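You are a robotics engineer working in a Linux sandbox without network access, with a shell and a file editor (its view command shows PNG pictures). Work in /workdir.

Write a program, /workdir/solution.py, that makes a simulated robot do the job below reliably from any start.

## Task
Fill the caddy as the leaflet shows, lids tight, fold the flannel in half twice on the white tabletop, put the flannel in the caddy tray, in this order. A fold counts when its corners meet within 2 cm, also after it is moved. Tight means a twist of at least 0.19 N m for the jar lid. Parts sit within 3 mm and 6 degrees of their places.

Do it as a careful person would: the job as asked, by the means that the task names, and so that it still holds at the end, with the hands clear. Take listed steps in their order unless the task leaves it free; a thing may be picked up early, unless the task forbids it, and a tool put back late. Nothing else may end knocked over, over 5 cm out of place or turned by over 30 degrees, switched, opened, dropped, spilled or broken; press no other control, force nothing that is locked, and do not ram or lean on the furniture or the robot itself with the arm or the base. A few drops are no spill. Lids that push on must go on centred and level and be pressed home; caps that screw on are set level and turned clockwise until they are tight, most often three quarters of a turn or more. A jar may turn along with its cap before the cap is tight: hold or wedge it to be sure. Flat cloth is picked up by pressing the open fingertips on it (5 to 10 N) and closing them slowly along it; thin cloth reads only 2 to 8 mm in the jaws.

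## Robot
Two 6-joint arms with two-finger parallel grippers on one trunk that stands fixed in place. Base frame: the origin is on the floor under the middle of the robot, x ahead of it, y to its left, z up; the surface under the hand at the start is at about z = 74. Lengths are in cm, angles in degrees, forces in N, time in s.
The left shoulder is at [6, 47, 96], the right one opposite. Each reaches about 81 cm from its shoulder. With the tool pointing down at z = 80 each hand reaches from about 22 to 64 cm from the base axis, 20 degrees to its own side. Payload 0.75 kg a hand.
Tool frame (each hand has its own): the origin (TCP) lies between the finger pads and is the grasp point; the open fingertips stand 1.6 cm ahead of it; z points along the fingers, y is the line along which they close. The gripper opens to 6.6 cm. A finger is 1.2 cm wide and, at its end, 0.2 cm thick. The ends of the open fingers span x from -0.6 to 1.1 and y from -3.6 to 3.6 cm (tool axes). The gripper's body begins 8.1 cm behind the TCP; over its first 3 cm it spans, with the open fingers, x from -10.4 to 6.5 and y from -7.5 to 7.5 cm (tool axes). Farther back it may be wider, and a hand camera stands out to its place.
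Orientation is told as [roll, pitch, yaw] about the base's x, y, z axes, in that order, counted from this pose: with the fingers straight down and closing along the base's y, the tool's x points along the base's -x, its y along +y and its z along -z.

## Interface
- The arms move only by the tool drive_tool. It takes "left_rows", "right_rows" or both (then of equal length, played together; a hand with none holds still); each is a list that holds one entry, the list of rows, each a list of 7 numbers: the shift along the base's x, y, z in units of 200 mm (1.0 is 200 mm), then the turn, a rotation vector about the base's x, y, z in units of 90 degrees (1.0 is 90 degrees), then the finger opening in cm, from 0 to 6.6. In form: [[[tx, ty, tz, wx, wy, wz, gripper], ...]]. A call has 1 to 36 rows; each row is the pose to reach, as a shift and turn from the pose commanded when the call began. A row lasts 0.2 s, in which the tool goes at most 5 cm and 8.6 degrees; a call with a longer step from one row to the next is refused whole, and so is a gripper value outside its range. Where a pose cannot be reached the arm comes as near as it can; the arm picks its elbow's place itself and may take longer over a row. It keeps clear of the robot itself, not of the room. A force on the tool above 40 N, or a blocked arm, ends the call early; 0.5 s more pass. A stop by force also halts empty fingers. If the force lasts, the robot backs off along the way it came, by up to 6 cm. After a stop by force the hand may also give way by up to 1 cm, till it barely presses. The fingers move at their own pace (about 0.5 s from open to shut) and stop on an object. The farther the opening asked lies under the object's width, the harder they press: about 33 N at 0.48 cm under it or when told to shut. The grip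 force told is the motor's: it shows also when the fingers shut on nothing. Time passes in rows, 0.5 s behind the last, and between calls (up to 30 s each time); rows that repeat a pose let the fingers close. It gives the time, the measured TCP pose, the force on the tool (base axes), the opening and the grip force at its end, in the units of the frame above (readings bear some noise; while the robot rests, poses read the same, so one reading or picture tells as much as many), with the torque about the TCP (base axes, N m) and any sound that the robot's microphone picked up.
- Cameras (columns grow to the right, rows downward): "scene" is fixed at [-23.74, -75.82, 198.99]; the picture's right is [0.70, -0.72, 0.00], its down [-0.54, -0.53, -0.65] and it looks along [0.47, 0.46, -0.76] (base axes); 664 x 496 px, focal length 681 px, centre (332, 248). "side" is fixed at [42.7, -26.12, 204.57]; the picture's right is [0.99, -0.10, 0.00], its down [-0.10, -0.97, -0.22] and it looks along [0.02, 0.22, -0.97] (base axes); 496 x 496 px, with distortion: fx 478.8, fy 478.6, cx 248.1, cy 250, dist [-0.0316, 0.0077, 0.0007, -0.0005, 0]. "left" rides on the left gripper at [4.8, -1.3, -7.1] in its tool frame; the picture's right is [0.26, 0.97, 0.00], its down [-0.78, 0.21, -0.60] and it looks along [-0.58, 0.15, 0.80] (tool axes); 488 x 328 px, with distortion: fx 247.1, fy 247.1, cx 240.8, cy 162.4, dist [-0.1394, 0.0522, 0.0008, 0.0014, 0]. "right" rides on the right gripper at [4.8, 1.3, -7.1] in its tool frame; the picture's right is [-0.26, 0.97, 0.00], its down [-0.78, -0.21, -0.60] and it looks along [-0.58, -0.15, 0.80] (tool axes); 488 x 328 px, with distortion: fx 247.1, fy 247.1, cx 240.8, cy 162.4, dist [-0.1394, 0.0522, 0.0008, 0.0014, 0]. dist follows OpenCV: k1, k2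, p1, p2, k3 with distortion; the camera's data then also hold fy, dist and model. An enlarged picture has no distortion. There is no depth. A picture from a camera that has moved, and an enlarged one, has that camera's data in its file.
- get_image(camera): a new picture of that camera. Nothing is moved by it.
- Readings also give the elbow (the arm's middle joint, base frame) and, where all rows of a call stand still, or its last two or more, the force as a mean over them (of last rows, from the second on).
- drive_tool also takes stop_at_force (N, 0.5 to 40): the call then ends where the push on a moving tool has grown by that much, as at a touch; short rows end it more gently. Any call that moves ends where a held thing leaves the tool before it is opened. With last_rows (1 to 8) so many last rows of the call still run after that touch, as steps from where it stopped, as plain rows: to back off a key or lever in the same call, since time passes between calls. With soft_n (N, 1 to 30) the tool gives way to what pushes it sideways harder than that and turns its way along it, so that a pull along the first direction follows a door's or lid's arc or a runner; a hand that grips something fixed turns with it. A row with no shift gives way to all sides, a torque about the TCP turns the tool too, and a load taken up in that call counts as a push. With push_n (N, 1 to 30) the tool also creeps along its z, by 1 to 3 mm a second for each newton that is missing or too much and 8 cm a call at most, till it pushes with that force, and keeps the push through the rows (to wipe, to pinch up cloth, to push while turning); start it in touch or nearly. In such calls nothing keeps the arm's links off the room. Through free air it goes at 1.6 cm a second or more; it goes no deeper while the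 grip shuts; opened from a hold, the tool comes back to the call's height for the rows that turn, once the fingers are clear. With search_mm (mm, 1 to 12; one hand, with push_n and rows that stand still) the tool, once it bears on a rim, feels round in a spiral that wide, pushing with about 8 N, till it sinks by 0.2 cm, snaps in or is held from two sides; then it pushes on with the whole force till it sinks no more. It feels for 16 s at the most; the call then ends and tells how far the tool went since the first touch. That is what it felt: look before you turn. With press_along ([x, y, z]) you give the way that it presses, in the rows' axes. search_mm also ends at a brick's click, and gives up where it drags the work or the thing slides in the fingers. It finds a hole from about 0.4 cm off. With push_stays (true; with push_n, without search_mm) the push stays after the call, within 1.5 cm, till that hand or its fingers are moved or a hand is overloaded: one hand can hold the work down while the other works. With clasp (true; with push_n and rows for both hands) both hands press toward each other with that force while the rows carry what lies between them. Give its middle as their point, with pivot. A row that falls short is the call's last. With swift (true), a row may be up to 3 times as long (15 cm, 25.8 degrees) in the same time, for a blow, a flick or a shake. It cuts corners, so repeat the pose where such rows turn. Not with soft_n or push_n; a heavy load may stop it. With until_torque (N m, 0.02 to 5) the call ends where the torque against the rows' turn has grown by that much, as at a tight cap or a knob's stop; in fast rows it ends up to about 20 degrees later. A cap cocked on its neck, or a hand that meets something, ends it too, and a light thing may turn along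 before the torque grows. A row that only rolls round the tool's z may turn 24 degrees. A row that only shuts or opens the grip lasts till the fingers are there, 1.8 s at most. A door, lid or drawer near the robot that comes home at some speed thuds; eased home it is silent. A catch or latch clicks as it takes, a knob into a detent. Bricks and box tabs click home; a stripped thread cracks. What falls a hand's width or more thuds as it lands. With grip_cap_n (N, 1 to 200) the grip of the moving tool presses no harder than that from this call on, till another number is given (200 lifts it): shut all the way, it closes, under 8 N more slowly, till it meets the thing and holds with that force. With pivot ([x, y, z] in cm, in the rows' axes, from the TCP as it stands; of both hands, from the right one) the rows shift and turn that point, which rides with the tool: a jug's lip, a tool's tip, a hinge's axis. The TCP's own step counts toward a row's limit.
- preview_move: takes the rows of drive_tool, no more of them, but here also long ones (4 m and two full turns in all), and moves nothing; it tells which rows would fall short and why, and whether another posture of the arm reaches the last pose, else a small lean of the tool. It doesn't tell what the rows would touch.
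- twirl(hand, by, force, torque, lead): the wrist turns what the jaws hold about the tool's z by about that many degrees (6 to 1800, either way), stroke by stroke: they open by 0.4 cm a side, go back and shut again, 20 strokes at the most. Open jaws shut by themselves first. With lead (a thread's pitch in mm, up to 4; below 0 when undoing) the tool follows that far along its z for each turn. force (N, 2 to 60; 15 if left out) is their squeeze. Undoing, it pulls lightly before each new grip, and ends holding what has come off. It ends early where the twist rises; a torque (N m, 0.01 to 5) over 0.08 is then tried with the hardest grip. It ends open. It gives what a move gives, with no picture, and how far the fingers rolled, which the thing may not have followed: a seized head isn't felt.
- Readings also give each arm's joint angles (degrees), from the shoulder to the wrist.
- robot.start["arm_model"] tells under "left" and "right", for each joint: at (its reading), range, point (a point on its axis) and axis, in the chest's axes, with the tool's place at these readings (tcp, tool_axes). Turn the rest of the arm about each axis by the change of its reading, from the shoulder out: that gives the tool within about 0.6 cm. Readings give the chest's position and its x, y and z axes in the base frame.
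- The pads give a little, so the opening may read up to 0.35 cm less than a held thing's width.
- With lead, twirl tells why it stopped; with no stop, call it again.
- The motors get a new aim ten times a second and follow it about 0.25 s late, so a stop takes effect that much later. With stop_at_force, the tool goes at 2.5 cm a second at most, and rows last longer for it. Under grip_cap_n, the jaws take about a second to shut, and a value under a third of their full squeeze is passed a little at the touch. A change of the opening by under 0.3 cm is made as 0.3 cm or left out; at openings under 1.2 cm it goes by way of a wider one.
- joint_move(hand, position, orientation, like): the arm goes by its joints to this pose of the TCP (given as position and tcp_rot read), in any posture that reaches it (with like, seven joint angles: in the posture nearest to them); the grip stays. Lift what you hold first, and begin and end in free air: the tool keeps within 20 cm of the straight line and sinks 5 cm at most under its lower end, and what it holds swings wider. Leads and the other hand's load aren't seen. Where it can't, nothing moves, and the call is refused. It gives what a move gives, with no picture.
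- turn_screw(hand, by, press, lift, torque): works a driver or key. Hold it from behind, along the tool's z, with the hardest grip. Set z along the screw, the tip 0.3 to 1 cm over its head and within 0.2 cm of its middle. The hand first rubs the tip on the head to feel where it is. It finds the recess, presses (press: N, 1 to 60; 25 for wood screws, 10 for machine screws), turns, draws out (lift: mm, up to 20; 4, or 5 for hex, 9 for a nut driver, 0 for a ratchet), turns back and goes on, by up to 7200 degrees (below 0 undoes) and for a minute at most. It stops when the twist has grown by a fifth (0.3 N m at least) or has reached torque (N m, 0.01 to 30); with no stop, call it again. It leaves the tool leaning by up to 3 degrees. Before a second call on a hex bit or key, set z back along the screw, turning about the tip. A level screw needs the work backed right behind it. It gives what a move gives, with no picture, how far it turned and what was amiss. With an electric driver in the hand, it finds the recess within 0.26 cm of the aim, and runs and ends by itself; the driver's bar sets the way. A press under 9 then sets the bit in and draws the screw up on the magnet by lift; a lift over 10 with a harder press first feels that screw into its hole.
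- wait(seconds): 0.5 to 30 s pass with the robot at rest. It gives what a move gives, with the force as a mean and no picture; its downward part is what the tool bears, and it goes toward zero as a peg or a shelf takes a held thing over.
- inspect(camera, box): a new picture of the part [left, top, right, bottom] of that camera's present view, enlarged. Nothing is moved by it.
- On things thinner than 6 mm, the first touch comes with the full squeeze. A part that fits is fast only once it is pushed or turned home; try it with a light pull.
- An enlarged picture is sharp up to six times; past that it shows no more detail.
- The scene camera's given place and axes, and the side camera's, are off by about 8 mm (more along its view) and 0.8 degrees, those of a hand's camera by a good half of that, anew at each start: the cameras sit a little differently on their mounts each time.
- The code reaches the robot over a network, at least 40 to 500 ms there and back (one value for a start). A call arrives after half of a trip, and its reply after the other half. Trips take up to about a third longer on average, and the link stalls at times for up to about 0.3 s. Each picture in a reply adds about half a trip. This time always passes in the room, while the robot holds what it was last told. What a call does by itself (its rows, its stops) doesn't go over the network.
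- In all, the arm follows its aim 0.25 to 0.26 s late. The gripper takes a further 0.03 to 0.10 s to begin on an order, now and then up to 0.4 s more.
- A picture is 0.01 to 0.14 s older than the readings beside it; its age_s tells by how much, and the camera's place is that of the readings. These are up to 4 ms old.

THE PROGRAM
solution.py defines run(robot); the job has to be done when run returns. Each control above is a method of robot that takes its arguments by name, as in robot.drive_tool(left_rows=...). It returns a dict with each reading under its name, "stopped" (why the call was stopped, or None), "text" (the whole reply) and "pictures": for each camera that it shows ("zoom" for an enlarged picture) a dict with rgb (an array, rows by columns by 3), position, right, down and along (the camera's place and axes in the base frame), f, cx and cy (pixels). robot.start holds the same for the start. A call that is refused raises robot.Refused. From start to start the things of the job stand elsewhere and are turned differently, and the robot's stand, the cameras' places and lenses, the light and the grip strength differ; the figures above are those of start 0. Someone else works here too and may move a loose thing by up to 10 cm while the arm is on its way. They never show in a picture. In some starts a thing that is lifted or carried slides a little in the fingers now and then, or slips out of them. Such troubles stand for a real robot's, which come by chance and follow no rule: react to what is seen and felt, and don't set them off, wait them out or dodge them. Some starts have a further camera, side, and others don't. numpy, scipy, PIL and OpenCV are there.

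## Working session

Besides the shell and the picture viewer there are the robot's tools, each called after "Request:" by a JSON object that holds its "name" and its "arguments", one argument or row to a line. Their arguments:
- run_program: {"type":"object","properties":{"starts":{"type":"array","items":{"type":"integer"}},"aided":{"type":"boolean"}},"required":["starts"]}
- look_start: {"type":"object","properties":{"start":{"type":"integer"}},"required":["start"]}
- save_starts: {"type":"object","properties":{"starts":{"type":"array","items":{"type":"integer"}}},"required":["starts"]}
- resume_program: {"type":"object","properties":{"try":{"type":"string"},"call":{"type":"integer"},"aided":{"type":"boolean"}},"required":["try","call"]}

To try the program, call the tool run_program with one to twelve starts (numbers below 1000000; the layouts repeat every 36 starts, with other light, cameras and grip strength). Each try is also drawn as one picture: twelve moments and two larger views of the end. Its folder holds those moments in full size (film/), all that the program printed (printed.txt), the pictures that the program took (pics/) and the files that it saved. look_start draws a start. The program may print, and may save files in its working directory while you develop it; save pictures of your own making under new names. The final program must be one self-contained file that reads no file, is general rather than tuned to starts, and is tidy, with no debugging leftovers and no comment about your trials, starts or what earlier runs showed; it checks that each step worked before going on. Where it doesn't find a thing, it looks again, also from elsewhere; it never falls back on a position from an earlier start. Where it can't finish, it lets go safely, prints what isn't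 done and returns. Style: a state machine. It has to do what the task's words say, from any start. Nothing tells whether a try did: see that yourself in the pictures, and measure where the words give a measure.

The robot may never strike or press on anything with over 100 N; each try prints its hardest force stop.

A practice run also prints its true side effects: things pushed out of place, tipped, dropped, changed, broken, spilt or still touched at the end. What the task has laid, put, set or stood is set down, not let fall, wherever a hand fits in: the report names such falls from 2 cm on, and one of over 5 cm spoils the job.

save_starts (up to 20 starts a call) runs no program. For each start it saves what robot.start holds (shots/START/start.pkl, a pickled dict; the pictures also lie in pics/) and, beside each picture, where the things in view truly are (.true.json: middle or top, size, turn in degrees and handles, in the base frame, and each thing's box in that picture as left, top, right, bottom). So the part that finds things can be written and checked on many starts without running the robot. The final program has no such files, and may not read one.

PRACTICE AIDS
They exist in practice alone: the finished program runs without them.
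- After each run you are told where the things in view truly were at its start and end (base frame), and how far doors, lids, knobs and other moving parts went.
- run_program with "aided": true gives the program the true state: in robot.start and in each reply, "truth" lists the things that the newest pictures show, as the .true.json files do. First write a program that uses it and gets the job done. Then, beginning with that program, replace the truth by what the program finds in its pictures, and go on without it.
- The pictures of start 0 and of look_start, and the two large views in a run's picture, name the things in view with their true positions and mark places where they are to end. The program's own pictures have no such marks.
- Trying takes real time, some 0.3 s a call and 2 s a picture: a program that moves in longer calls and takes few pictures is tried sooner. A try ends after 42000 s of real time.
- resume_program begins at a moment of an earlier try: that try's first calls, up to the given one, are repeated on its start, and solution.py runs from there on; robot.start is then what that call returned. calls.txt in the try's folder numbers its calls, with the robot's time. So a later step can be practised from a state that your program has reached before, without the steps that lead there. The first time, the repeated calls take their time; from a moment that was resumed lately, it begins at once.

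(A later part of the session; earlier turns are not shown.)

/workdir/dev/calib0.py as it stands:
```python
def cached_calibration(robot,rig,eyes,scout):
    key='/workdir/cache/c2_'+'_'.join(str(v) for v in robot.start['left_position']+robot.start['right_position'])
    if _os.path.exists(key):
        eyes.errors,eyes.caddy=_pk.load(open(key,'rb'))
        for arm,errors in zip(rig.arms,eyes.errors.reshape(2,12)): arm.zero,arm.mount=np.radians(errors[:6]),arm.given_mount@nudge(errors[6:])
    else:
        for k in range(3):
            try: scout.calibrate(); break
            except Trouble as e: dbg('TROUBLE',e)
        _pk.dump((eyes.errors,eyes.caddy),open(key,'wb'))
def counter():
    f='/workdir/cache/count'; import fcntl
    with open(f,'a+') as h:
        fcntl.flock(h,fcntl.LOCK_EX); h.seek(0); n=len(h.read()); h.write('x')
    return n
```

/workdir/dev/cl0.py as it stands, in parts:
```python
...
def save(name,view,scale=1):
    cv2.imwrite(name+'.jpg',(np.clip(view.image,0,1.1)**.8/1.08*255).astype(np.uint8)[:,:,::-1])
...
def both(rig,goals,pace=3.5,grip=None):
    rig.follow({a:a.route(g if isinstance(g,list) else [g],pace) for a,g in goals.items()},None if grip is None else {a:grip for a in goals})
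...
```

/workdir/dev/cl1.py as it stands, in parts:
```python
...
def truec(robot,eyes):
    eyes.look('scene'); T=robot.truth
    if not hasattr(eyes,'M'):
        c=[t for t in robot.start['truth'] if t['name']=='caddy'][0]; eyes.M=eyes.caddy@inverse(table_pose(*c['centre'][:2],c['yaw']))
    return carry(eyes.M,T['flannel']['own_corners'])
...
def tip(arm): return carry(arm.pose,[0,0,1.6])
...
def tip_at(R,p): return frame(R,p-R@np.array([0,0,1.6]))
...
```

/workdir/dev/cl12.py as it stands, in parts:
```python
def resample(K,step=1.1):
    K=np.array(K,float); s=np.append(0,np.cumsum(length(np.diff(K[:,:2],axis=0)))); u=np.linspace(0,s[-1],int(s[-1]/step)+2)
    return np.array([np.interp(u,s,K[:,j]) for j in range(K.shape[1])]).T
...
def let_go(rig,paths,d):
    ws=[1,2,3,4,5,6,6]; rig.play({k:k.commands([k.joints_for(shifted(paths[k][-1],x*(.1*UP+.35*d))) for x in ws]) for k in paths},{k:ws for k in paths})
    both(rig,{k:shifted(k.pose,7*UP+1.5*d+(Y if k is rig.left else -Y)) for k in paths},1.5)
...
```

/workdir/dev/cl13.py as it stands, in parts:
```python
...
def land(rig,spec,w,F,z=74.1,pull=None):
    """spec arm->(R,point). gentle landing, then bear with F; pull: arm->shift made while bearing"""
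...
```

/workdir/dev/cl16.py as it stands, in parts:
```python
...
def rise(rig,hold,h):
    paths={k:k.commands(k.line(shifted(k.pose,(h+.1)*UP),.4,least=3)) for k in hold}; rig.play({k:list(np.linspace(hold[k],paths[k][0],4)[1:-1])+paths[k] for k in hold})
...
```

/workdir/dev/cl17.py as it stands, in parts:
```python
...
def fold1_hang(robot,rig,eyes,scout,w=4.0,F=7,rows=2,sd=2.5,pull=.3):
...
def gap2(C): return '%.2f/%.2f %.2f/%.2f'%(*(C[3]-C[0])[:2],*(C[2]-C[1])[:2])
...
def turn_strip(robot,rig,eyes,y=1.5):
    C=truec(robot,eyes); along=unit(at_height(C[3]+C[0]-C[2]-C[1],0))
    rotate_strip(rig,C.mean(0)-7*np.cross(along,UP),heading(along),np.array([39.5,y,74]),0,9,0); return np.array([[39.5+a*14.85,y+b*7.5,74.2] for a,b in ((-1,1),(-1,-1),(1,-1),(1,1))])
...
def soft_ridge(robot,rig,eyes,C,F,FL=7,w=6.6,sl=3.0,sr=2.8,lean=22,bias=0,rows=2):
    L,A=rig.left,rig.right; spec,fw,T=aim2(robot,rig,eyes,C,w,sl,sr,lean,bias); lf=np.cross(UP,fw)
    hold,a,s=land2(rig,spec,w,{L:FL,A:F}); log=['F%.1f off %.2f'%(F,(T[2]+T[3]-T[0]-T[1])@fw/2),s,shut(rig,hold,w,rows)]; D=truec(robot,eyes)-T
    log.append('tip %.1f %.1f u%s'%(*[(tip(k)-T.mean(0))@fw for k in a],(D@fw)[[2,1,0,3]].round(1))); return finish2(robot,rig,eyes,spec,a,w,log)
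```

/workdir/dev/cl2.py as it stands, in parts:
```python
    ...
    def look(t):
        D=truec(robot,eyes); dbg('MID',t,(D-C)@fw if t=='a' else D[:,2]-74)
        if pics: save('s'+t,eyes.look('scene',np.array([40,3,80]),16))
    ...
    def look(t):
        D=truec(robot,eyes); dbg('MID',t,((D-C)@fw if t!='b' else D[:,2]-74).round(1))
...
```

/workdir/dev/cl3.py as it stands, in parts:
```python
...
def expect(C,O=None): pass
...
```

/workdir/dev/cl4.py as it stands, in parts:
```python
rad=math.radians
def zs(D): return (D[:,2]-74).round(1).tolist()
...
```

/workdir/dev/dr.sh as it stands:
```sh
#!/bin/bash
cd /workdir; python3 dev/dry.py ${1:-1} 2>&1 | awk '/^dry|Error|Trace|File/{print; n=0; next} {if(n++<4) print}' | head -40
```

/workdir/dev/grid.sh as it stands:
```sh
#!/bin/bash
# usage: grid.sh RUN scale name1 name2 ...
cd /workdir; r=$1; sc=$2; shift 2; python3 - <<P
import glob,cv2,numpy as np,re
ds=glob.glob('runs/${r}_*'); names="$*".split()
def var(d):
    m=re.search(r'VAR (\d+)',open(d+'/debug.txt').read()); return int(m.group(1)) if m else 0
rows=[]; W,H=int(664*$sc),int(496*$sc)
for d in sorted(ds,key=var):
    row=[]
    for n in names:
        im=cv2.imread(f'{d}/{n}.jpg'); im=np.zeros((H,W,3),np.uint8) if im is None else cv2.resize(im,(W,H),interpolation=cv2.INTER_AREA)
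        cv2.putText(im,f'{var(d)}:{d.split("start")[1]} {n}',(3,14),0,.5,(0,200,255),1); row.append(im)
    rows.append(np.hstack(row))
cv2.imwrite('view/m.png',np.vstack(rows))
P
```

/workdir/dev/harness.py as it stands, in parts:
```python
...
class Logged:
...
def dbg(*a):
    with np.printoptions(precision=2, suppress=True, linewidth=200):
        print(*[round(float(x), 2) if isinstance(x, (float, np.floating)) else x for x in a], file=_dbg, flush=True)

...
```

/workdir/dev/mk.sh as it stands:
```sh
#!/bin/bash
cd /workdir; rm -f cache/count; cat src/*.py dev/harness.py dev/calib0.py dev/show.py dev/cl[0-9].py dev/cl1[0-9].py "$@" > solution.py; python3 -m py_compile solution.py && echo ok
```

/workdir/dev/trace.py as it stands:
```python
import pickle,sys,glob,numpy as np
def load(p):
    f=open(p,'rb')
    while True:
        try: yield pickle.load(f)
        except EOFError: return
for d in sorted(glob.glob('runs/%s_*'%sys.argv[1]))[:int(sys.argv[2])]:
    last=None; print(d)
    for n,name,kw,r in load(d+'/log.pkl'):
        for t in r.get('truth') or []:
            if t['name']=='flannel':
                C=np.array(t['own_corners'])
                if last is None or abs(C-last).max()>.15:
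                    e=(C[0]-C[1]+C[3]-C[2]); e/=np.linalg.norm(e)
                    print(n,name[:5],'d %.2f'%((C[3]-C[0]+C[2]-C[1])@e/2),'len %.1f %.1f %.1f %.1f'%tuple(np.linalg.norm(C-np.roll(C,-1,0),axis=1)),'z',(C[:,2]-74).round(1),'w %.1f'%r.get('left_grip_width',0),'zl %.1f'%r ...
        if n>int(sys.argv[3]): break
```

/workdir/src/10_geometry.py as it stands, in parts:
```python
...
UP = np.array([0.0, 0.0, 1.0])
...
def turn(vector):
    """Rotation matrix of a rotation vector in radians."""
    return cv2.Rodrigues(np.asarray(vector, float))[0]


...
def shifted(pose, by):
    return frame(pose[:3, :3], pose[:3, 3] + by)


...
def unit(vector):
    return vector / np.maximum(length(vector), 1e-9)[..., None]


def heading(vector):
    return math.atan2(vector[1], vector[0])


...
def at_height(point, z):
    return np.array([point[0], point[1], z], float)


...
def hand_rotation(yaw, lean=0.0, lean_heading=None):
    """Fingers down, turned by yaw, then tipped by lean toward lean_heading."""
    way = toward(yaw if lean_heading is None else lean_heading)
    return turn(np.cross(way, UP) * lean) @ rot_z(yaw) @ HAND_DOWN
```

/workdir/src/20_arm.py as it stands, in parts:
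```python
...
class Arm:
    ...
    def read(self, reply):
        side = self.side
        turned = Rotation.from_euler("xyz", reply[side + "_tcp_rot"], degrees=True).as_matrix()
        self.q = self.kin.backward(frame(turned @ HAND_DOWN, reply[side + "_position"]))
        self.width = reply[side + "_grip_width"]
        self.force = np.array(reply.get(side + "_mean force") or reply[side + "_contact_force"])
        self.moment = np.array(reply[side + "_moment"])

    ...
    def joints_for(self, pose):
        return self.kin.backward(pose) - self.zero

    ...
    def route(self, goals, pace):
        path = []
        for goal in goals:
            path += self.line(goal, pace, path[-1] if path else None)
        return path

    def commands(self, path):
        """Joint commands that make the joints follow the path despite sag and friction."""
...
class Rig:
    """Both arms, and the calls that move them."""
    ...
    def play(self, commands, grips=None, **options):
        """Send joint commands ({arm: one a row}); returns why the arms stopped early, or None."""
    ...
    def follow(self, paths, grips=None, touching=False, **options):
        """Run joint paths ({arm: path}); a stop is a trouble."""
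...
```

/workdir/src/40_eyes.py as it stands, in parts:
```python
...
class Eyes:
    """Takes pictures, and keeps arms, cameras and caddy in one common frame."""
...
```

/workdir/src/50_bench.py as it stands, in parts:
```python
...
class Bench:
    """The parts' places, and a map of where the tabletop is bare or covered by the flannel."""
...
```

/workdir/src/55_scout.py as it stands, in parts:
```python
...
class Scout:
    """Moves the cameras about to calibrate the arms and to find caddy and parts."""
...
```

```bash
cd /workdir; cat >> dev/cl18.py <<'E'
def strip_twisted(robot,rig,eyes,scout,hs=(.3,.3),ls=(0,0),iron=False,y=1.5):
    L,A=rig.left,rig.right; RS,zs,half,hang=fold1_hang(robot,rig,eyes,scout); paths={}; d=-X; end=(30,1)
    for k,s,h,l in ((L,1,hs[0],ls[0]),(A,-1,hs[1],ls[1])):
        K=np.array([(hang+7,hang+.5,10),(hang+5.5,hang-1.5,8),(hang-1,hang-3,3),(6,5.5,0),(1.5,.3,0),(0,.3,0)]); K=resample(K); u=np.clip(1-(K[:,0]-1.5)/8,0,1); K[:,1]+=u*(h-.3); K[:,2]+=u*l
        paths[k]=[tip_at(turn(np.cross(-d,UP)*rad(l))@RS[k],np.array([end[0],end[1]+s*half,zs[k]+.35+z])-r*d) for r,z,l in K]
    rig.follow({k:k.route([shifted(paths[k][0],3*UP)],1.5) for k in paths}); rig.follow({k:k.route([paths[k][0]],1.5)+[k.joints_for(p) for p in paths[k]] for k in paths})
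    expect([[30+13.5,1+s*14.8,74] for s in (1,-1,-1,1)]); log=['h',hs,'l',ls,gap2(truec(robot,eyes))]; let_go(rig,paths,-X); log.append(gap2(truec(robot,eyes))); save('g0',eyes.look('scene',np.array([32,-12,74.]),5))
    if iron:
        C=truec(robot,eyes); u=unit(at_height(C[0]-C[1],0)); e=C[1]+1.6*u-14.3*np.cross(u,UP); hold,a=land(rig,{A:(hand_rotation(heading(u)),e)},0,5,73.9); rise(rig,hold,7); log+=['iron',gap2(truec(robot,eyes))]; save('g1',eyes.look('scene',np.array([32,-12,74.]),5))
    dbg('GAP1',*log); return turn_strip(robot,rig,eyes,y)
E
cat > dev/exp56.py <<'E'
def main(robot):
    robot=Logged(robot); n=counter(); rig=Rig(robot); eyes=Eyes(rig); bench=Bench(eyes); scout=Scout(rig,eyes,bench); cached_calibration(robot,rig,eyes,scout); dbg('VAR',n)
    C=strip_twisted(robot,rig,eyes,scout,**(dict(hs=(1.0,.1)),dict(ls=(-20,25)),dict(iron=True))[n%3]); soft_ridge(robot,rig,eyes,C,4.5,bias=-.1)
E
dev/mk.sh dev/exp56.py; dev/dr.sh 3 2>&1 | grep -v done; rm -f cache/count
```

```text
ok
```

Request:
{"name": "run_program", "arguments": {
  "starts": [33,105,141,177,213,249],
  "aided": true
}}

```text
start 33: the program ran to its end; ended at 126 s after 63 calls; force stops 0; side effects: none; picture: runs/073_start33/film.png
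truly, at the start (base frame, cm): caddy middle [46.9, -31.0, 75.5], turned 70.0 degrees; soaking jar middle [32.6, 28.0, 76.8], turned -9.0 degrees; ring sieve middle [32.9, 40.0, 76.3], turned 20.0 degrees; silver wash bottle middle [48.6, 54.4, 78.5], turned 135.0 degrees; eye loupe middle [44.2, 34.2, 76.2], turned -122.0 degrees; ring brush middle [26.3, 32.2, 78.5], turned -59.0 degrees; jar lid middle [54.0, 41.6, 74.7], turned 42.0 degrees; bottle cap middle [50.0, 23.3, 75.0], turned -127.0 degrees; flannel middle [47.0, 6.3, 74.2], its own corners [[30.8, 19.1, 74.1], [33.7, -9.3, 74.3], [63.2, -6.6, 74.1], [60.5, 21.9, 74.1]], 97% lying open; white tabletop top [56.2, 7.5, 74.0], turned -90.0 degrees; caddy tray top [42.6, -29.5, 74.8], turned 70.0 degrees
truly, at the end (base frame, cm): caddy middle [46.9, -31.0, 75.5], turned 70.0 degrees; soaking jar middle [32.6, 28.0, 76.8], turned -9.0 degrees; ring sieve middle [32.9, 40.0, 76.3], turned 20.0 degrees; silver wash bottle middle [48.6, 54.4, 78.5], turned 135.0 degrees; eye loupe middle [44.2, 34.2, 76.2], turned -122.0 degrees; ring brush middle [26.3, 32.2, 78.5], turned -59.0 degrees; jar lid middle [54.0, 41.6, 74.7], turned 42.0 degrees; bottle cap middle [50.0, 23.3, 75.0], turned -127.0 degrees; flannel middle [34.3, 1.3, 74.4], its own corners [[41.8, -5.3, 74.3], [41.5, -5.3, 74.2], [40.5, -6.1, 74.1], [42.0, -5.7, 74.4]], 26% lying open; white tabletop top [56.2, 7.5, 74.0], turned -90.0 degrees; caddy tray top [42.6, -29.5, 74.8], turned 70.0 degrees

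start 105: the program ran to its end; ended at 63 s after 31 calls; force stops 0; side effects: none; picture: runs/073_start105/film.png
truly, at the start (base frame, cm): caddy middle [46.9, -31.1, 75.5], turned 70.0 degrees; soaking jar middle [32.6, 27.9, 76.8], turned -9.0 degrees; ring sieve middle [32.9, 40.0, 76.3], turned 20.0 degrees; silver wash bottle middle [48.6, 54.3, 78.5], turned 135.0 degrees; eye loupe middle [44.2, 34.2, 76.2], turned -122.0 degrees; ring brush middle [26.3, 32.2, 78.5], turned -59.0 degrees; jar lid middle [54.0, 41.6, 74.7], turned 42.0 degrees; bottle cap middle [50.0, 23.3, 75.0], turned -127.0 degrees; flannel middle [47.0, 6.3, 74.2], its own corners [[30.8, 19.1, 74.1], [33.6, -9.3, 74.3], [63.2, -6.6, 74.1], [60.5, 21.9, 74.1]], 97% lying open; white tabletop top [56.2, 7.5, 74.0], turned -90.0 degrees; caddy tray top [42.6, -29.5, 74.8], turned 70.0 degrees
truly, at the end (base frame, cm): caddy middle [46.9, -31.1, 75.5], turned 70.0 degrees; soaking jar middle [32.6, 27.9, 76.8], turned -9.0 degrees; ring sieve middle [32.9, 40.0, 76.3], turned 20.0 degrees; silver wash bottle middle [48.6, 54.3, 78.5], turned 135.0 degrees; eye loupe middle [44.2, 34.2, 76.2], turned -122.0 degrees; ring brush middle [26.3, 32.2, 78.5], turned -59.0 degrees; jar lid middle [54.0, 41.6, 74.7], turned 42.0 degrees; bottle cap middle [50.0, 23.3, 75.0], turned -127.0 degrees; flannel middle [36.3, 0.8, 74.2], its own corners [[43.0, 15.4, 74.1], [43.2, -14.0, 74.1], [43.4, -14.0, 74.2], [44.2, 15.4, 74.2]], 50% lying open; white tabletop top [56.2, 7.5, 74.0], turned -90.0 degrees; caddy tray top [42.6, -29.5, 74.8], turned 70.0 degrees

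start 141: the program ran to its end; ended at 166 s after 73 calls; force stops 0; side effects: none; picture: runs/073_start141/film.png
truly, at the start (base frame, cm): caddy middle [46.9, -31.1, 75.5], turned 70.0 degrees; soaking jar middle [32.6, 27.9, 76.8], turned -9.0 degrees; ring sieve middle [32.9, 40.0, 76.3], turned 20.0 degrees; silver wash bottle middle [48.6, 54.3, 78.5], turned 135.0 degrees; eye loupe middle [44.2, 34.2, 76.2], turned -122.0 degrees; ring brush middle [26.3, 32.2, 78.5], turned -59.0 degrees; jar lid middle [54.0, 41.6, 74.7], turned 42.0 degrees; bottle cap middle [50.0, 23.3, 75.0], turned -127.0 degrees; flannel middle [47.0, 6.3, 74.2], its own corners [[30.8, 19.1, 74.1], [33.6, -9.3, 74.3], [63.2, -6.6, 74.1], [60.5, 21.9, 74.1]], 97% lying open; white tabletop top [56.2, 7.5, 74.0], turned -90.0 degrees; caddy tray top [42.6, -29.5, 74.8], turned 70.0 degrees
truly, at the end (base frame, cm): caddy middle [46.9, -31.1, 75.5], turned 70.0 degrees; soaking jar middle [32.6, 27.9, 76.8], turned -9.0 degrees; ring sieve middle [32.9, 40.0, 76.3], turned 20.0 degrees; silver wash bottle middle [48.6, 54.3, 78.5], turned 135.0 degrees; eye loupe middle [44.2, 34.2, 76.2], turned -122.0 degrees; ring brush middle [26.3, 32.2, 78.5], turned -59.0 degrees; jar lid middle [54.0, 41.6, 74.7], turned 42.0 degrees; bottle cap middle [50.0, 23.3, 75.0], turned -127.0 degrees; flannel middle [34.8, 1.1, 74.7], its own corners [[42.0, -5.7, 74.1], [42.2, -5.1, 74.1], [39.4, -7.1, 74.1], [42.3, -5.9, 74.3]], 27% lying open; white tabletop top [56.2, 7.5, 74.0], turned -90.0 degrees; caddy tray top [42.6, -29.5, 74.8], turned 70.0 degrees

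start 177: the program ran to its end; ended at 58 s after 31 calls; force stops 0; side effects: none; picture: runs/073_start177/film.png
truly, at the start (base frame, cm): caddy middle [46.9, -31.1, 75.5], turned 70.0 degrees; soaking jar middle [32.6, 27.9, 76.8], turned -9.0 degrees; ring sieve middle [32.9, 40.0, 76.3], turned 20.0 degrees; silver wash bottle middle [48.6, 54.3, 78.5], turned 135.0 degrees; eye loupe middle [44.2, 34.2, 76.2], turned -122.0 degrees; ring brush middle [26.3, 32.2, 78.5], turned -59.0 degrees; jar lid middle [54.0, 41.6, 74.7], turned 42.0 degrees; bottle cap middle [50.0, 23.3, 75.0], turned -127.0 degrees; flannel middle [47.0, 6.3, 74.2], its own corners [[30.8, 19.1, 74.1], [33.6, -9.3, 74.3], [63.2, -6.6, 74.1], [60.5, 21.9, 74.1]], 97% lying open; white tabletop top [56.2, 7.5, 74.0], turned -90.0 degrees; caddy tray top [42.6, -29.5, 74.8], turned 70.0 degrees
truly, at the end (base frame, cm): caddy middle [46.9, -31.1, 75.5], turned 70.0 degrees; soaking jar middle [32.6, 27.9, 76.8], turned -9.0 degrees; ring sieve middle [32.9, 40.0, 76.3], turned 20.0 degrees; silver wash bottle middle [48.6, 54.3, 78.5], turned 135.0 degrees; eye loupe middle [44.2, 34.2, 76.2], turned -122.0 degrees; ring brush middle [26.3, 32.2, 78.5], turned -59.0 degrees; jar lid middle [54.0, 41.6, 74.7], turned 42.0 degrees; bottle cap middle [50.0, 23.3, 75.0], turned -127.0 degrees; flannel middle [36.9, 0.5, 74.2], its own corners [[44.1, 15.1, 74.1], [43.6, -14.4, 74.1], [43.8, -14.3, 74.2], [44.6, 15.1, 74.3]], 52% lying open; white tabletop top [56.2, 7.5, 74.0], turned -90.0 degrees; caddy tray top [42.6, -29.5, 74.8], turned 70.0 degrees

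start 213: the program ran to its end; ended at 155 s after 75 calls; force stops 0; side effects: none; picture: runs/073_start213/film.png
truly, at the start (base frame, cm): caddy middle [46.9, -31.0, 75.5], turned 70.0 degrees; soaking jar middle [32.6, 28.0, 76.8], turned -9.0 degrees; ring sieve middle [32.9, 40.0, 76.3], turned 20.0 degrees; silver wash bottle middle [48.6, 54.4, 78.5], turned 135.0 degrees; eye loupe middle [44.2, 34.2, 76.2], turned -122.0 degrees; ring brush middle [26.3, 32.2, 78.5], turned -59.0 degrees; jar lid middle [54.0, 41.6, 74.7], turned 42.0 degrees; bottle cap middle [50.0, 23.3, 75.0], turned -127.0 degrees; flannel middle [47.0, 6.3, 74.2], its own corners [[30.8, 19.1, 74.1], [33.7, -9.3, 74.3], [63.2, -6.6, 74.1], [60.5, 21.9, 74.1]], 97% lying open; white tabletop top [56.2, 7.5, 74.0], turned -90.0 degrees; caddy tray top [42.6, -29.5, 74.8], turned 70.0 degrees
truly, at the end (base frame, cm): caddy middle [46.9, -31.0, 75.5], turned 70.0 degrees; soaking jar middle [32.6, 28.0, 76.8], turned -9.0 degrees; ring sieve middle [32.9, 40.0, 76.3], turned 20.0 degrees; silver wash bottle middle [48.6, 54.4, 78.5], turned 135.0 degrees; eye loupe middle [44.2, 34.2, 76.2], turned -122.0 degrees; ring brush middle [26.3, 32.2, 78.5], turned -59.0 degrees; jar lid middle [54.0, 41.6, 74.7], turned 42.0 degrees; bottle cap middle [50.0, 23.3, 75.0], turned -127.0 degrees; flannel middle [34.6, 1.7, 74.6], its own corners [[41.5, -5.3, 74.4], [42.4, -4.2, 74.1], [40.3, -5.8, 74.1], [41.8, -5.8, 74.6]], 25% lying open; white tabletop top [56.2, 7.5, 74.0], turned -90.0 degrees; caddy tray top [42.6, -29.5, 74.8], turned 70.0 degrees

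start 249: the program ran to its end; ended at 133 s after 60 calls; force stops 0; side effects: none; picture: runs/073_start249/film.png
truly, at the start (base frame, cm): caddy middle [46.9, -31.0, 75.5], turned 70.0 degrees; soaking jar middle [32.6, 28.0, 76.8], turned -9.0 degrees; ring sieve middle [32.9, 40.0, 76.3], turned 20.0 degrees; silver wash bottle middle [48.6, 54.4, 78.5], turned 135.0 degrees; eye loupe middle [44.2, 34.2, 76.2], turned -122.0 degrees; ring brush middle [26.3, 32.2, 78.5], turned -59.0 degrees; jar lid middle [54.0, 41.6, 74.7], turned 42.0 degrees; bottle cap middle [50.0, 23.3, 75.0], turned -127.0 degrees; flannel middle [47.0, 6.3, 74.2], its own corners [[30.8, 19.1, 74.1], [33.7, -9.3, 74.3], [63.2, -6.6, 74.1], [60.5, 21.9, 74.1]], 97% lying open; white tabletop top [56.2, 7.5, 74.0], turned -90.0 degrees; caddy tray top [42.6, -29.5, 74.8], turned 70.0 degrees
truly, at the end (base frame, cm): caddy middle [46.9, -31.0, 75.5], turned 70.0 degrees; soaking jar middle [32.6, 28.0, 76.8], turned -9.0 degrees; ring sieve middle [32.9, 40.0, 76.3], turned 20.0 degrees; silver wash bottle middle [48.6, 54.4, 78.5], turned 135.0 degrees; eye loupe middle [44.2, 34.2, 76.2], turned -122.0 degrees; ring brush middle [26.3, 32.2, 78.5], turned -59.0 degrees; jar lid middle [54.0, 41.6, 74.7], turned 42.0 degrees; bottle cap middle [50.0, 23.3, 75.0], turned -127.0 degrees; flannel middle [34.5, 1.2, 74.6], its own corners [[41.8, -5.4, 74.3], [43.3, -4.1, 74.2], [40.7, -6.1, 74.1], [41.9, -5.9, 74.4]], 27% lying open; white tabletop top [56.2, 7.5, 74.0], turned -90.0 degrees; caddy tray top [42.6, -29.5, 74.8], turned 70.0 degrees
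```

```bash
cd /workdir; for d in runs/073_*; do echo $d; grep -E 'GAP1|FOLD2|^  |STOP|CRASH' $d/debug.txt | cut -c1-170; done; dev/grid.sh 073 0.42 g0 g1 t4
```

```text
runs/073_start105
CRASH                 ~~~~~~^^^^^^^^^^^^^^
  File "solution.py", line 2658, in let_go
    both(rig,{k:shifted(k.pose,7*UP+1.5*d+(Y if k is rig.left else -Y)) for k in paths},1.5)
    ~~~~^^^^^^^^^^^^^^^^^^^^^^^^^^^^^^^^^^^^^^^^^^^^^^^^^^^^^^^^^^^^^^^^^^^^^^^^^^^^^^^^^^^^
  File "solution.py", line 1715, in both
    rig.follow({a:a.route(g if isinstance(g,list) else [g],pace) for a,g in goals.items()},None if grip is None else {a:grip for a in goals})
    ~~~~~~~~~~^^^^^^^^^^^^^^^^^^^^^^^^^^^^^^^^^^^^^^^^^^^^^^^^^^^^^^^^^^^^^^^^^^^^^^^^^^^^^^^^^^^^^^^^^^^^^^^^^^^^^^^^^^^^^^^^^^^^^^^^^^^^^^^
  File "solution.py", line 351, in follow
    raise Trouble(stop)
runs/073_start141
GAP1 h (0.3, 0.3) l (0, 0) 0.40/0.20 0.50/0.30 0.40/0.20 0.50/0.20 iron 0.40/0.20 0.40/0.20
FOLD2 F4.5 off 0.23 z -0.02>-0.03 f 9 z -0.10>-0.10 f 8 Sl0.37 r1.06 tip -0.0 -0.2 u[ 4.   3.1 -2.8 -2.8] 
  hang z[ 1.7 -0.2  0. ] y[-1.   0.6  0.2] END -2.8/-2.0 -0.2/-0.6 0.1/-0.8 s3.44
runs/073_start177
CRASH                 ~~~~~~^^^^^^^^^^^^^^
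  File "solution.py", line 2658, in let_go
    both(rig,{k:shifted(k.pose,7*UP+1.5*d+(Y if k is rig.left else -Y)) for k in paths},1.5)
    ~~~~^^^^^^^^^^^^^^^^^^^^^^^^^^^^^^^^^^^^^^^^^^^^^^^^^^^^^^^^^^^^^^^^^^^^^^^^^^^^^^^^^^^^
  File "solution.py", line 1715, in both
    rig.follow({a:a.route(g if isinstance(g,list) else [g],pace) for a,g in goals.items()},None if grip is None else {a:grip for a in goals})
    ~~~~~~~~~~^^^^^^^^^^^^^^^^^^^^^^^^^^^^^^^^^^^^^^^^^^^^^^^^^^^^^^^^^^^^^^^^^^^^^^^^^^^^^^^^^^^^^^^^^^^^^^^^^^^^^^^^^^^^^^^^^^^^^^^^^^^^^^^
  File "solution.py", line 351, in follow
    raise Trouble(stop)
runs/073_start213
GAP1 h (0.3, 0.3) l (0, 0) 0.60/0.40 0.80/0.20 0.60/0.40 0.80/0.20 iron 0.60/0.40 0.80/0.30
FOLD2 F4.5 off 0.33 z 0.13>0.14 f 8 z -0.17>-0.18 f 7 l0.34 r0.36 tip 0.5 0.2 u[ 2.9  1.7 -3.1 -3.2] 
  hang z[1.7 1.6 1.5] y[-1.7 -0.5 -1.2] END -2.1/-1.6 -0.9/-1.1 -0.6/-1.6 s2.64
runs/073_start249
GAP1 h (1.0, 0.1) l (0, 0) 0.50/0.30 0.40/0.30 0.50/0.30 0.40/0.30
FOLD2 F4.5 off 0.28 z -0.17>-0.28 f 6 z -0.08>-0.10 f 9 Sl0.35 r0.32 tip 0.2 -0.1 u[ 3.5  2.4 -2.7 -2.8] 
  hang z[2.1 1.7 1.8] y[-1.8 -1.3 -1.7] END -2.6/-2.0 -1.5/-1.3 -1.4/-1.8 s3.28
runs/073_start33
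GAP1 h (1.0, 0.1) l (0, 0) 0.60/0.20 0.40/0.20 0.60/0.20 0.40/0.20
FOLD2 F4.5 off 0.13 z -0.06>-0.07 f 8 z -0.16>-0.17 f 7 Sl0.34 r0.34 tip 0.0 0.0 u[ 4.3  4.4 -3.1 -3.1] 
  hang z[0.5 0.  0.1] y[-0.8 -0.  -0.4] END -1.0/-0.8 0.3/-0.0 0.5/-0.4 s1.58[ WARN:0@0.013] global loadsave.cpp:275 findDecoder imread_('runs/073_start249/g1.jpg'): can't open/read file: check file path/integrity
[ WARN:0@0.016] global loadsave.cpp:275 findDecoder imread_('runs/073_start177/g0.jpg'): can't open/read file: check file path/integrity
[ WARN:0@0.016] global loadsave.cpp:275 findDecoder imread_('runs/073_start177/g1.jpg'): can't open/read file: check file path/integrity
[ WARN:0@0.016] global loadsave.cpp:275 findDecoder imread_('runs/073_start177/t4.jpg'): can't open/read file: check file path/integrity
[ WARN:0@0.027] global loadsave.cpp:275 findDecoder imread_('runs/073_start33/g1.jpg'): can't open/read file: check file path/integrity
[ WARN:0@0.031] global loadsave.cpp:275 findDecoder imread_('runs/073_start105/g0.jpg'): can't open/read file: check file path/integrity
[ WARN:0@0.031] global loadsave.cpp:275 findDecoder imread_('runs/073_start105/g1.jpg'): can't open/read file: check file path/integrity
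[ WARN:0@0.031] global loadsave.cpp:275 findDecoder imread_('runs/073_start105/t4.jpg'): can't open/read file: check file path/integrity
```

View /workdir/view/m.png

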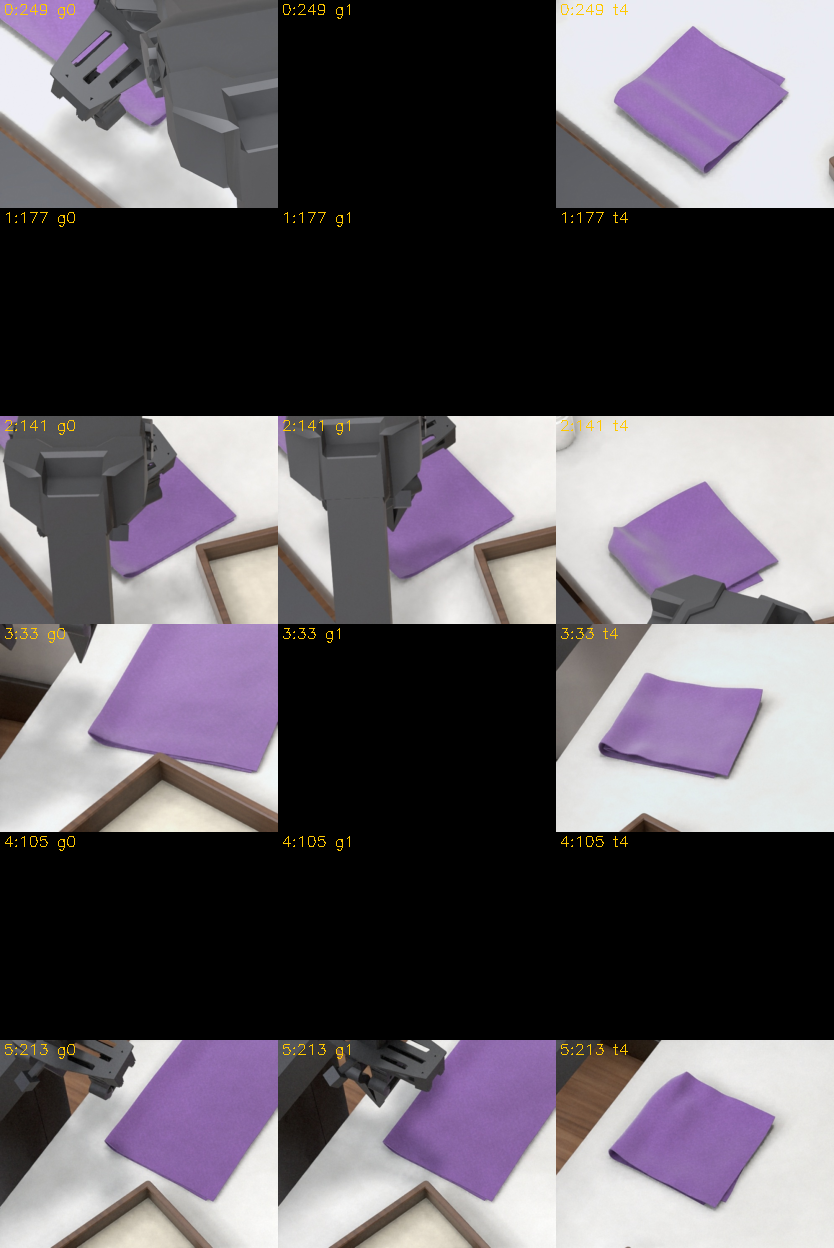

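```bash
cd /workdir; tail -n 2 runs/073_start105/debug.txt | cut -c1-300;  tail -n 2 runs/073_start177/debug.txt | cut -c1-300; python3 dev/trace.py 073 4 34 | grep -A14 '105\|177' | grep ' w 0.2\| w 6\|runs' | cut -c1-110
```

```text
<run_path>.Trouble: a hand is out of reach

<run_path>.Trouble: a hand is out of reach

runs/073_start105
0 start d -0.12 len 28.5 29.7 28.6 29.8 z [0.1 0.3 0.1 0.1] w 6.6 zl 103.7
25 drive d 0.51 len 29.9 26.3 29.9 26.3 z [0.1 0.3 0.1 0.1] w 0.2 zl 75.8
26 drive d 0.25 len 29.5 1.5 29.7 1.4 z [3.2 3.3 3.2 3.1] w 0.2 zl 92.3
27 drive d 0.30 len 29.5 1.3 29.7 1.6 z [3.6 3.3 3.5 3.8] w 0.2 zl 92.8
28 drive d -0.02 len 29.9 0.2 29.9 1.3 z [0.1 0.1 0.2 0.2] w 0.2 zl 76.6
31 drive d 0.01 len 29.4 0.2 29.4 1.2 z [0.1 0.1 0.2 0.2] w 6.0 zl 77.5
runs/073_start141
0 start d -0.12 len 28.5 29.7 28.6 29.8 z [0.1 0.3 0.1 0.1] w 6.6 zl 105.4
28 drive d 0.34 len 29.9 26.3 30.0 26.3 z [0.1 0.3 0.1 0.1] w 0.2 zl 75.8
29 drive d 0.10 len 29.6 1.3 29.7 1.3 z [3.3 3.2 3.2 3.3] w 0.2 zl 92.5
30 drive d 0.09 len 29.6 1.6 29.7 1.8 z [3.3 3.4 3.5 3.5] w 0.2 zl 92.5
31 drive d 0.25 len 29.9 0.6 29.8 0.5 z [0.1 0.1 0.2 0.2] w 0.2 zl 76.4
runs/073_start177
0 start d -0.12 len 28.5 29.7 28.6 29.8 z [0.1 0.3 0.1 0.1] w 6.6 zl 104.1
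25 drive d 0.31 len 29.8 26.3 29.9 26.4 z [0.1 0.3 0.1 0.1] w 0.2 zl 75.8
26 drive d 0.07 len 29.6 1.1 29.8 1.3 z [3.1 3.  3.  3. ] w 0.2 zl 92.2
27 drive d 0.13 len 29.6 1.0 29.7 1.6 z [3.6 3.2 3.4 3.8] w 0.2 zl 92.7
28 drive d 0.04 len 29.9 0.2 29.8 0.6 z [0.1 0.1 0.2 0.3] w 0.2 zl 76.5
31 drive d 0.06 len 29.5 0.2 29.4 0.5 z [0.1 0.1 0.2 0.3] w 6.0 zl 77.6
runs/073_start213
0 start d -0.16 len 28.5 29.6 28.6 29.8 z [0.1 0.3 0.1 0.1] w 6.6 zl 98.0
```

```bash
cd /workdir; python3 - <<'E'
s=open('dev/cl18.py').read()
s=s.replace("end=(30,1)","end=(31.5,1)").replace("expect([[30+13.5,1+s*14.8,74] for s in (1,-1,-1,1)]); log=['h',hs,'l',ls,gap2(truec(robot,eyes))]; let_go(rig,paths,-X); log.append(gap2(truec(robot,eyes))); save('g0',eyes.look('scene',np.array([32,-12,74.]),5))",
"expect([[31.5+13.5,1+s*14.8,74] for s in (1,-1,-1,1)]); log=['h',hs,'l',ls]; ws=[1,2,3,4,4,4]; rig.play({k:k.commands([k.joints_for(shifted(paths[k][-1],x*(.25*UP+.3*d))) for x in ws]) for k in paths},{k:ws for k in paths})\n    both(rig,{k:tip_at(RS[k],tip(k)+7*UP) for k in paths},1.5); log.append(gap2(truec(robot,eyes)))")
open('dev/cl18.py','w').write(s)
E
cat > dev/exp57.py <<'E'
def main(robot):
    robot=Logged(robot); n=counter(); rig=Rig(robot); eyes=Eyes(rig); bench=Bench(eyes); scout=Scout(rig,eyes,bench); cached_calibration(robot,rig,eyes,scout); dbg('VAR',n)
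    C=strip_twisted(robot,rig,eyes,scout,ls=(-22,25)); soft_ridge(robot,rig,eyes,C,3.5,bias=-.1)
E
dev/mk.sh dev/exp57.py; dev/dr.sh 1 2>&1 | grep -v done; rm -f cache/count
```

```text
ok
```

Request:
{"name": "run_program", "arguments": {
  "starts": [33,105,141,177,213,249],
  "aided": true
}}

```text
start 33: the program ran to its end; ended at 132 s after 63 calls; force stops 0; side effects: none; picture: runs/074_start33/film.png
truly, at the start (base frame, cm): caddy middle [46.9, -31.0, 75.5], turned 70.0 degrees; soaking jar middle [32.6, 28.0, 76.8], turned -9.0 degrees; ring sieve middle [32.9, 40.0, 76.3], turned 20.0 degrees; silver wash bottle middle [48.6, 54.4, 78.5], turned 135.0 degrees; eye loupe middle [44.2, 34.2, 76.2], turned -122.0 degrees; ring brush middle [26.3, 32.2, 78.5], turned -59.0 degrees; jar lid middle [54.0, 41.6, 74.7], turned 42.0 degrees; bottle cap middle [50.0, 23.3, 75.0], turned -127.0 degrees; flannel middle [47.0, 6.3, 74.2], its own corners [[30.8, 19.1, 74.1], [33.7, -9.3, 74.3], [63.2, -6.6, 74.1], [60.5, 21.9, 74.1]], 97% lying open; white tabletop top [56.2, 7.5, 74.0], turned -90.0 degrees; caddy tray top [42.6, -29.5, 74.8], turned 70.0 degrees
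truly, at the end (base frame, cm): caddy middle [46.9, -31.0, 75.5], turned 70.0 degrees; soaking jar middle [32.6, 28.0, 76.8], turned -9.0 degrees; ring sieve middle [32.9, 40.0, 76.3], turned 20.0 degrees; silver wash bottle middle [48.6, 54.4, 78.5], turned 135.0 degrees; eye loupe middle [44.2, 34.2, 76.2], turned -122.0 degrees; ring brush middle [26.3, 32.2, 78.5], turned -59.0 degrees; jar lid middle [54.0, 41.6, 74.7], turned 42.0 degrees; bottle cap middle [50.0, 23.3, 75.0], turned -127.0 degrees; flannel middle [34.7, 1.8, 74.5], its own corners [[44.1, -1.3, 74.1], [41.3, -5.3, 74.3], [41.1, -5.6, 74.1], [42.5, -5.0, 74.1]], 27% lying open; white tabletop top [56.2, 7.5, 74.0], turned -90.0 degrees; caddy tray top [42.6, -29.5, 74.8], turned 70.0 degrees

start 105: the program ran to its end; ended at 135 s after 63 calls; force stops 0; side effects: none; picture: runs/074_start105/film.png
truly, at the start (base frame, cm): caddy middle [46.9, -31.1, 75.5], turned 70.0 degrees; soaking jar middle [32.6, 27.9, 76.8], turned -9.0 degrees; ring sieve middle [32.9, 40.0, 76.3], turned 20.0 degrees; silver wash bottle middle [48.6, 54.3, 78.5], turned 135.0 degrees; eye loupe middle [44.2, 34.2, 76.2], turned -122.0 degrees; ring brush middle [26.3, 32.2, 78.5], turned -59.0 degrees; jar lid middle [54.0, 41.6, 74.7], turned 42.0 degrees; bottle cap middle [50.0, 23.3, 75.0], turned -127.0 degrees; flannel middle [47.0, 6.3, 74.2], its own corners [[30.8, 19.1, 74.1], [33.6, -9.3, 74.3], [63.2, -6.6, 74.1], [60.5, 21.9, 74.1]], 97% lying open; white tabletop top [56.2, 7.5, 74.0], turned -90.0 degrees; caddy tray top [42.6, -29.5, 74.8], turned 70.0 degrees
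truly, at the end (base frame, cm): caddy middle [46.9, -31.1, 75.5], turned 70.0 degrees; soaking jar middle [32.6, 27.9, 76.8], turned -9.0 degrees; ring sieve middle [32.9, 40.0, 76.3], turned 20.0 degrees; silver wash bottle middle [48.6, 54.3, 78.5], turned 135.0 degrees; eye loupe middle [44.2, 34.2, 76.2], turned -122.0 degrees; ring brush middle [26.3, 32.2, 78.5], turned -59.0 degrees; jar lid middle [54.0, 41.6, 74.7], turned 42.0 degrees; bottle cap middle [50.0, 23.3, 75.0], turned -127.0 degrees; flannel middle [34.5, 1.6, 74.6], its own corners [[42.0, -5.2, 74.1], [44.2, -1.9, 74.3], [38.6, -6.6, 74.1], [42.0, -5.8, 74.2]], 28% lying open; white tabletop top [56.2, 7.5, 74.0], turned -90.0 degrees; caddy tray top [42.6, -29.5, 74.8], turned 70.0 degrees

start 141: the program ran to its end; ended at 144 s after 60 calls; force stops 0; side effects: none; picture: runs/074_start141/film.png
truly, at the start (base frame, cm): caddy middle [46.9, -31.1, 75.5], turned 70.0 degrees; soaking jar middle [32.6, 27.9, 76.8], turned -9.0 degrees; ring sieve middle [32.9, 40.0, 76.3], turned 20.0 degrees; silver wash bottle middle [48.6, 54.3, 78.5], turned 135.0 degrees; eye loupe middle [44.2, 34.2, 76.2], turned -122.0 degrees; ring brush middle [26.3, 32.2, 78.5], turned -59.0 degrees; jar lid middle [54.0, 41.6, 74.7], turned 42.0 degrees; bottle cap middle [50.0, 23.3, 75.0], turned -127.0 degrees; flannel middle [47.0, 6.3, 74.2], its own corners [[30.8, 19.1, 74.1], [33.6, -9.3, 74.3], [63.2, -6.6, 74.1], [60.5, 21.9, 74.1]], 97% lying open; white tabletop top [56.2, 7.5, 74.0], turned -90.0 degrees; caddy tray top [42.6, -29.5, 74.8], turned 70.0 degrees
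truly, at the end (base frame, cm): caddy middle [46.9, -31.1, 75.5], turned 70.0 degrees; soaking jar middle [32.6, 27.9, 76.8], turned -9.0 degrees; ring sieve middle [32.9, 40.0, 76.3], turned 20.0 degrees; silver wash bottle middle [48.6, 54.3, 78.5], turned 135.0 degrees; eye loupe middle [44.2, 34.2, 76.2], turned -122.0 degrees; ring brush middle [26.3, 32.2, 78.5], turned -59.0 degrees; jar lid middle [54.0, 41.6, 74.7], turned 42.0 degrees; bottle cap middle [50.0, 23.3, 75.0], turned -127.0 degrees; flannel middle [35.1, 1.2, 74.5], its own corners [[42.4, -5.6, 74.1], [43.8, -3.2, 74.3], [41.3, -5.9, 74.1], [42.5, -5.9, 74.3]], 27% lying open; white tabletop top [56.2, 7.5, 74.0], turned -90.0 degrees; caddy tray top [42.6, -29.5, 74.8], turned 70.0 degrees

start 177: the program ran to its end; ended at 134 s after 59 calls; force stops 0; side effects: none; picture: runs/074_start177/film.png
truly, at the start (base frame, cm): caddy middle [46.9, -31.1, 75.5], turned 70.0 degrees; soaking jar middle [32.6, 27.9, 76.8], turned -9.0 degrees; ring sieve middle [32.9, 40.0, 76.3], turned 20.0 degrees; silver wash bottle middle [48.6, 54.3, 78.5], turned 135.0 degrees; eye loupe middle [44.2, 34.2, 76.2], turned -122.0 degrees; ring brush middle [26.3, 32.2, 78.5], turned -59.0 degrees; jar lid middle [54.0, 41.6, 74.7], turned 42.0 degrees; bottle cap middle [50.0, 23.3, 75.0], turned -127.0 degrees; flannel middle [47.0, 6.3, 74.2], its own corners [[30.8, 19.1, 74.1], [33.6, -9.3, 74.3], [63.2, -6.6, 74.1], [60.5, 21.9, 74.1]], 97% lying open; white tabletop top [56.2, 7.5, 74.0], turned -90.0 degrees; caddy tray top [42.6, -29.5, 74.8], turned 70.0 degrees
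truly, at the end (base frame, cm): caddy middle [46.9, -31.1, 75.5], turned 70.0 degrees; soaking jar middle [32.6, 27.9, 76.8], turned -9.0 degrees; ring sieve middle [32.9, 40.0, 76.3], turned 20.0 degrees; silver wash bottle middle [48.6, 54.3, 78.5], turned 135.0 degrees; eye loupe middle [44.2, 34.2, 76.2], turned -122.0 degrees; ring brush middle [26.3, 32.2, 78.5], turned -59.0 degrees; jar lid middle [54.0, 41.6, 74.7], turned 42.0 degrees; bottle cap middle [50.0, 23.3, 75.0], turned -127.0 degrees; flannel middle [34.4, 1.0, 74.4], its own corners [[41.7, -6.1, 74.4], [41.5, -5.7, 74.2], [40.7, -6.2, 74.1], [41.8, -6.4, 74.5]], 26% lying open; white tabletop top [56.2, 7.5, 74.0], turned -90.0 degrees; caddy tray top [42.6, -29.5, 74.8], turned 70.0 degrees

start 213: the program ran to its end; ended at 145 s after 62 calls; force stops 0; side effects: none; picture: runs/074_start213/film.png
truly, at the start (base frame, cm): caddy middle [46.9, -31.0, 75.5], turned 70.0 degrees; soaking jar middle [32.6, 28.0, 76.8], turned -9.0 degrees; ring sieve middle [32.9, 40.0, 76.3], turned 20.0 degrees; silver wash bottle middle [48.6, 54.4, 78.5], turned 135.0 degrees; eye loupe middle [44.2, 34.2, 76.2], turned -122.0 degrees; ring brush middle [26.3, 32.2, 78.5], turned -59.0 degrees; jar lid middle [54.0, 41.6, 74.7], turned 42.0 degrees; bottle cap middle [50.0, 23.3, 75.0], turned -127.0 degrees; flannel middle [47.0, 6.3, 74.2], its own corners [[30.8, 19.1, 74.1], [33.7, -9.3, 74.3], [63.2, -6.6, 74.1], [60.5, 21.9, 74.1]], 97% lying open; white tabletop top [56.2, 7.5, 74.0], turned -90.0 degrees; caddy tray top [42.6, -29.5, 74.8], turned 70.0 degrees
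truly, at the end (base frame, cm): caddy middle [46.9, -31.0, 75.5], turned 70.0 degrees; soaking jar middle [32.6, 28.0, 76.8], turned -9.0 degrees; ring sieve middle [32.9, 40.0, 76.3], turned 20.0 degrees; silver wash bottle middle [48.6, 54.4, 78.5], turned 135.0 degrees; eye loupe middle [44.2, 34.2, 76.2], turned -122.0 degrees; ring brush middle [26.3, 32.2, 78.5], turned -59.0 degrees; jar lid middle [54.0, 41.6, 74.7], turned 42.0 degrees; bottle cap middle [50.0, 23.3, 75.0], turned -127.0 degrees; flannel middle [34.4, 1.8, 74.4], its own corners [[43.7, -2.7, 74.1], [40.5, -5.7, 74.2], [40.2, -6.1, 74.1], [41.3, -5.9, 74.2]], 28% lying open; white tabletop top [56.2, 7.5, 74.0], turned -90.0 degrees; caddy tray top [42.6, -29.5, 74.8], turned 70.0 degrees

start 249: the program ran to its end; ended at 143 s after 63 calls; force stops 0; side effects: none; picture: runs/074_start249/film.png
truly, at the start (base frame, cm): caddy middle [46.9, -31.0, 75.5], turned 70.0 degrees; soaking jar middle [32.6, 28.0, 76.8], turned -9.0 degrees; ring sieve middle [32.9, 40.0, 76.3], turned 20.0 degrees; silver wash bottle middle [48.6, 54.4, 78.5], turned 135.0 degrees; eye loupe middle [44.2, 34.2, 76.2], turned -122.0 degrees; ring brush middle [26.3, 32.2, 78.5], turned -59.0 degrees; jar lid middle [54.0, 41.6, 74.7], turned 42.0 degrees; bottle cap middle [50.0, 23.3, 75.0], turned -127.0 degrees; flannel middle [47.0, 6.3, 74.2], its own corners [[30.8, 19.1, 74.1], [33.7, -9.3, 74.3], [63.2, -6.6, 74.1], [60.5, 21.9, 74.1]], 97% lying open; white tabletop top [56.2, 7.5, 74.0], turned -90.0 degrees; caddy tray top [42.6, -29.5, 74.8], turned 70.0 degrees
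truly, at the end (base frame, cm): caddy middle [46.9, -31.0, 75.5], turned 70.0 degrees; soaking jar middle [32.6, 28.0, 76.8], turned -9.0 degrees; ring sieve middle [32.9, 40.0, 76.3], turned 20.0 degrees; silver wash bottle middle [48.6, 54.4, 78.5], turned 135.0 degrees; eye loupe middle [44.2, 34.2, 76.2], turned -122.0 degrees; ring brush middle [26.3, 32.2, 78.5], turned -59.0 degrees; jar lid middle [54.0, 41.6, 74.7], turned 42.0 degrees; bottle cap middle [50.0, 23.3, 75.0], turned -127.0 degrees; flannel middle [34.7, 1.1, 74.5], its own corners [[41.9, -5.3, 74.4], [41.4, -5.9, 74.3], [41.1, -6.2, 74.1], [41.6, -6.5, 74.4]], 26% lying open; white tabletop top [56.2, 7.5, 74.0], turned -90.0 degrees; caddy tray top [42.6, -29.5, 74.8], turned 70.0 degrees
```

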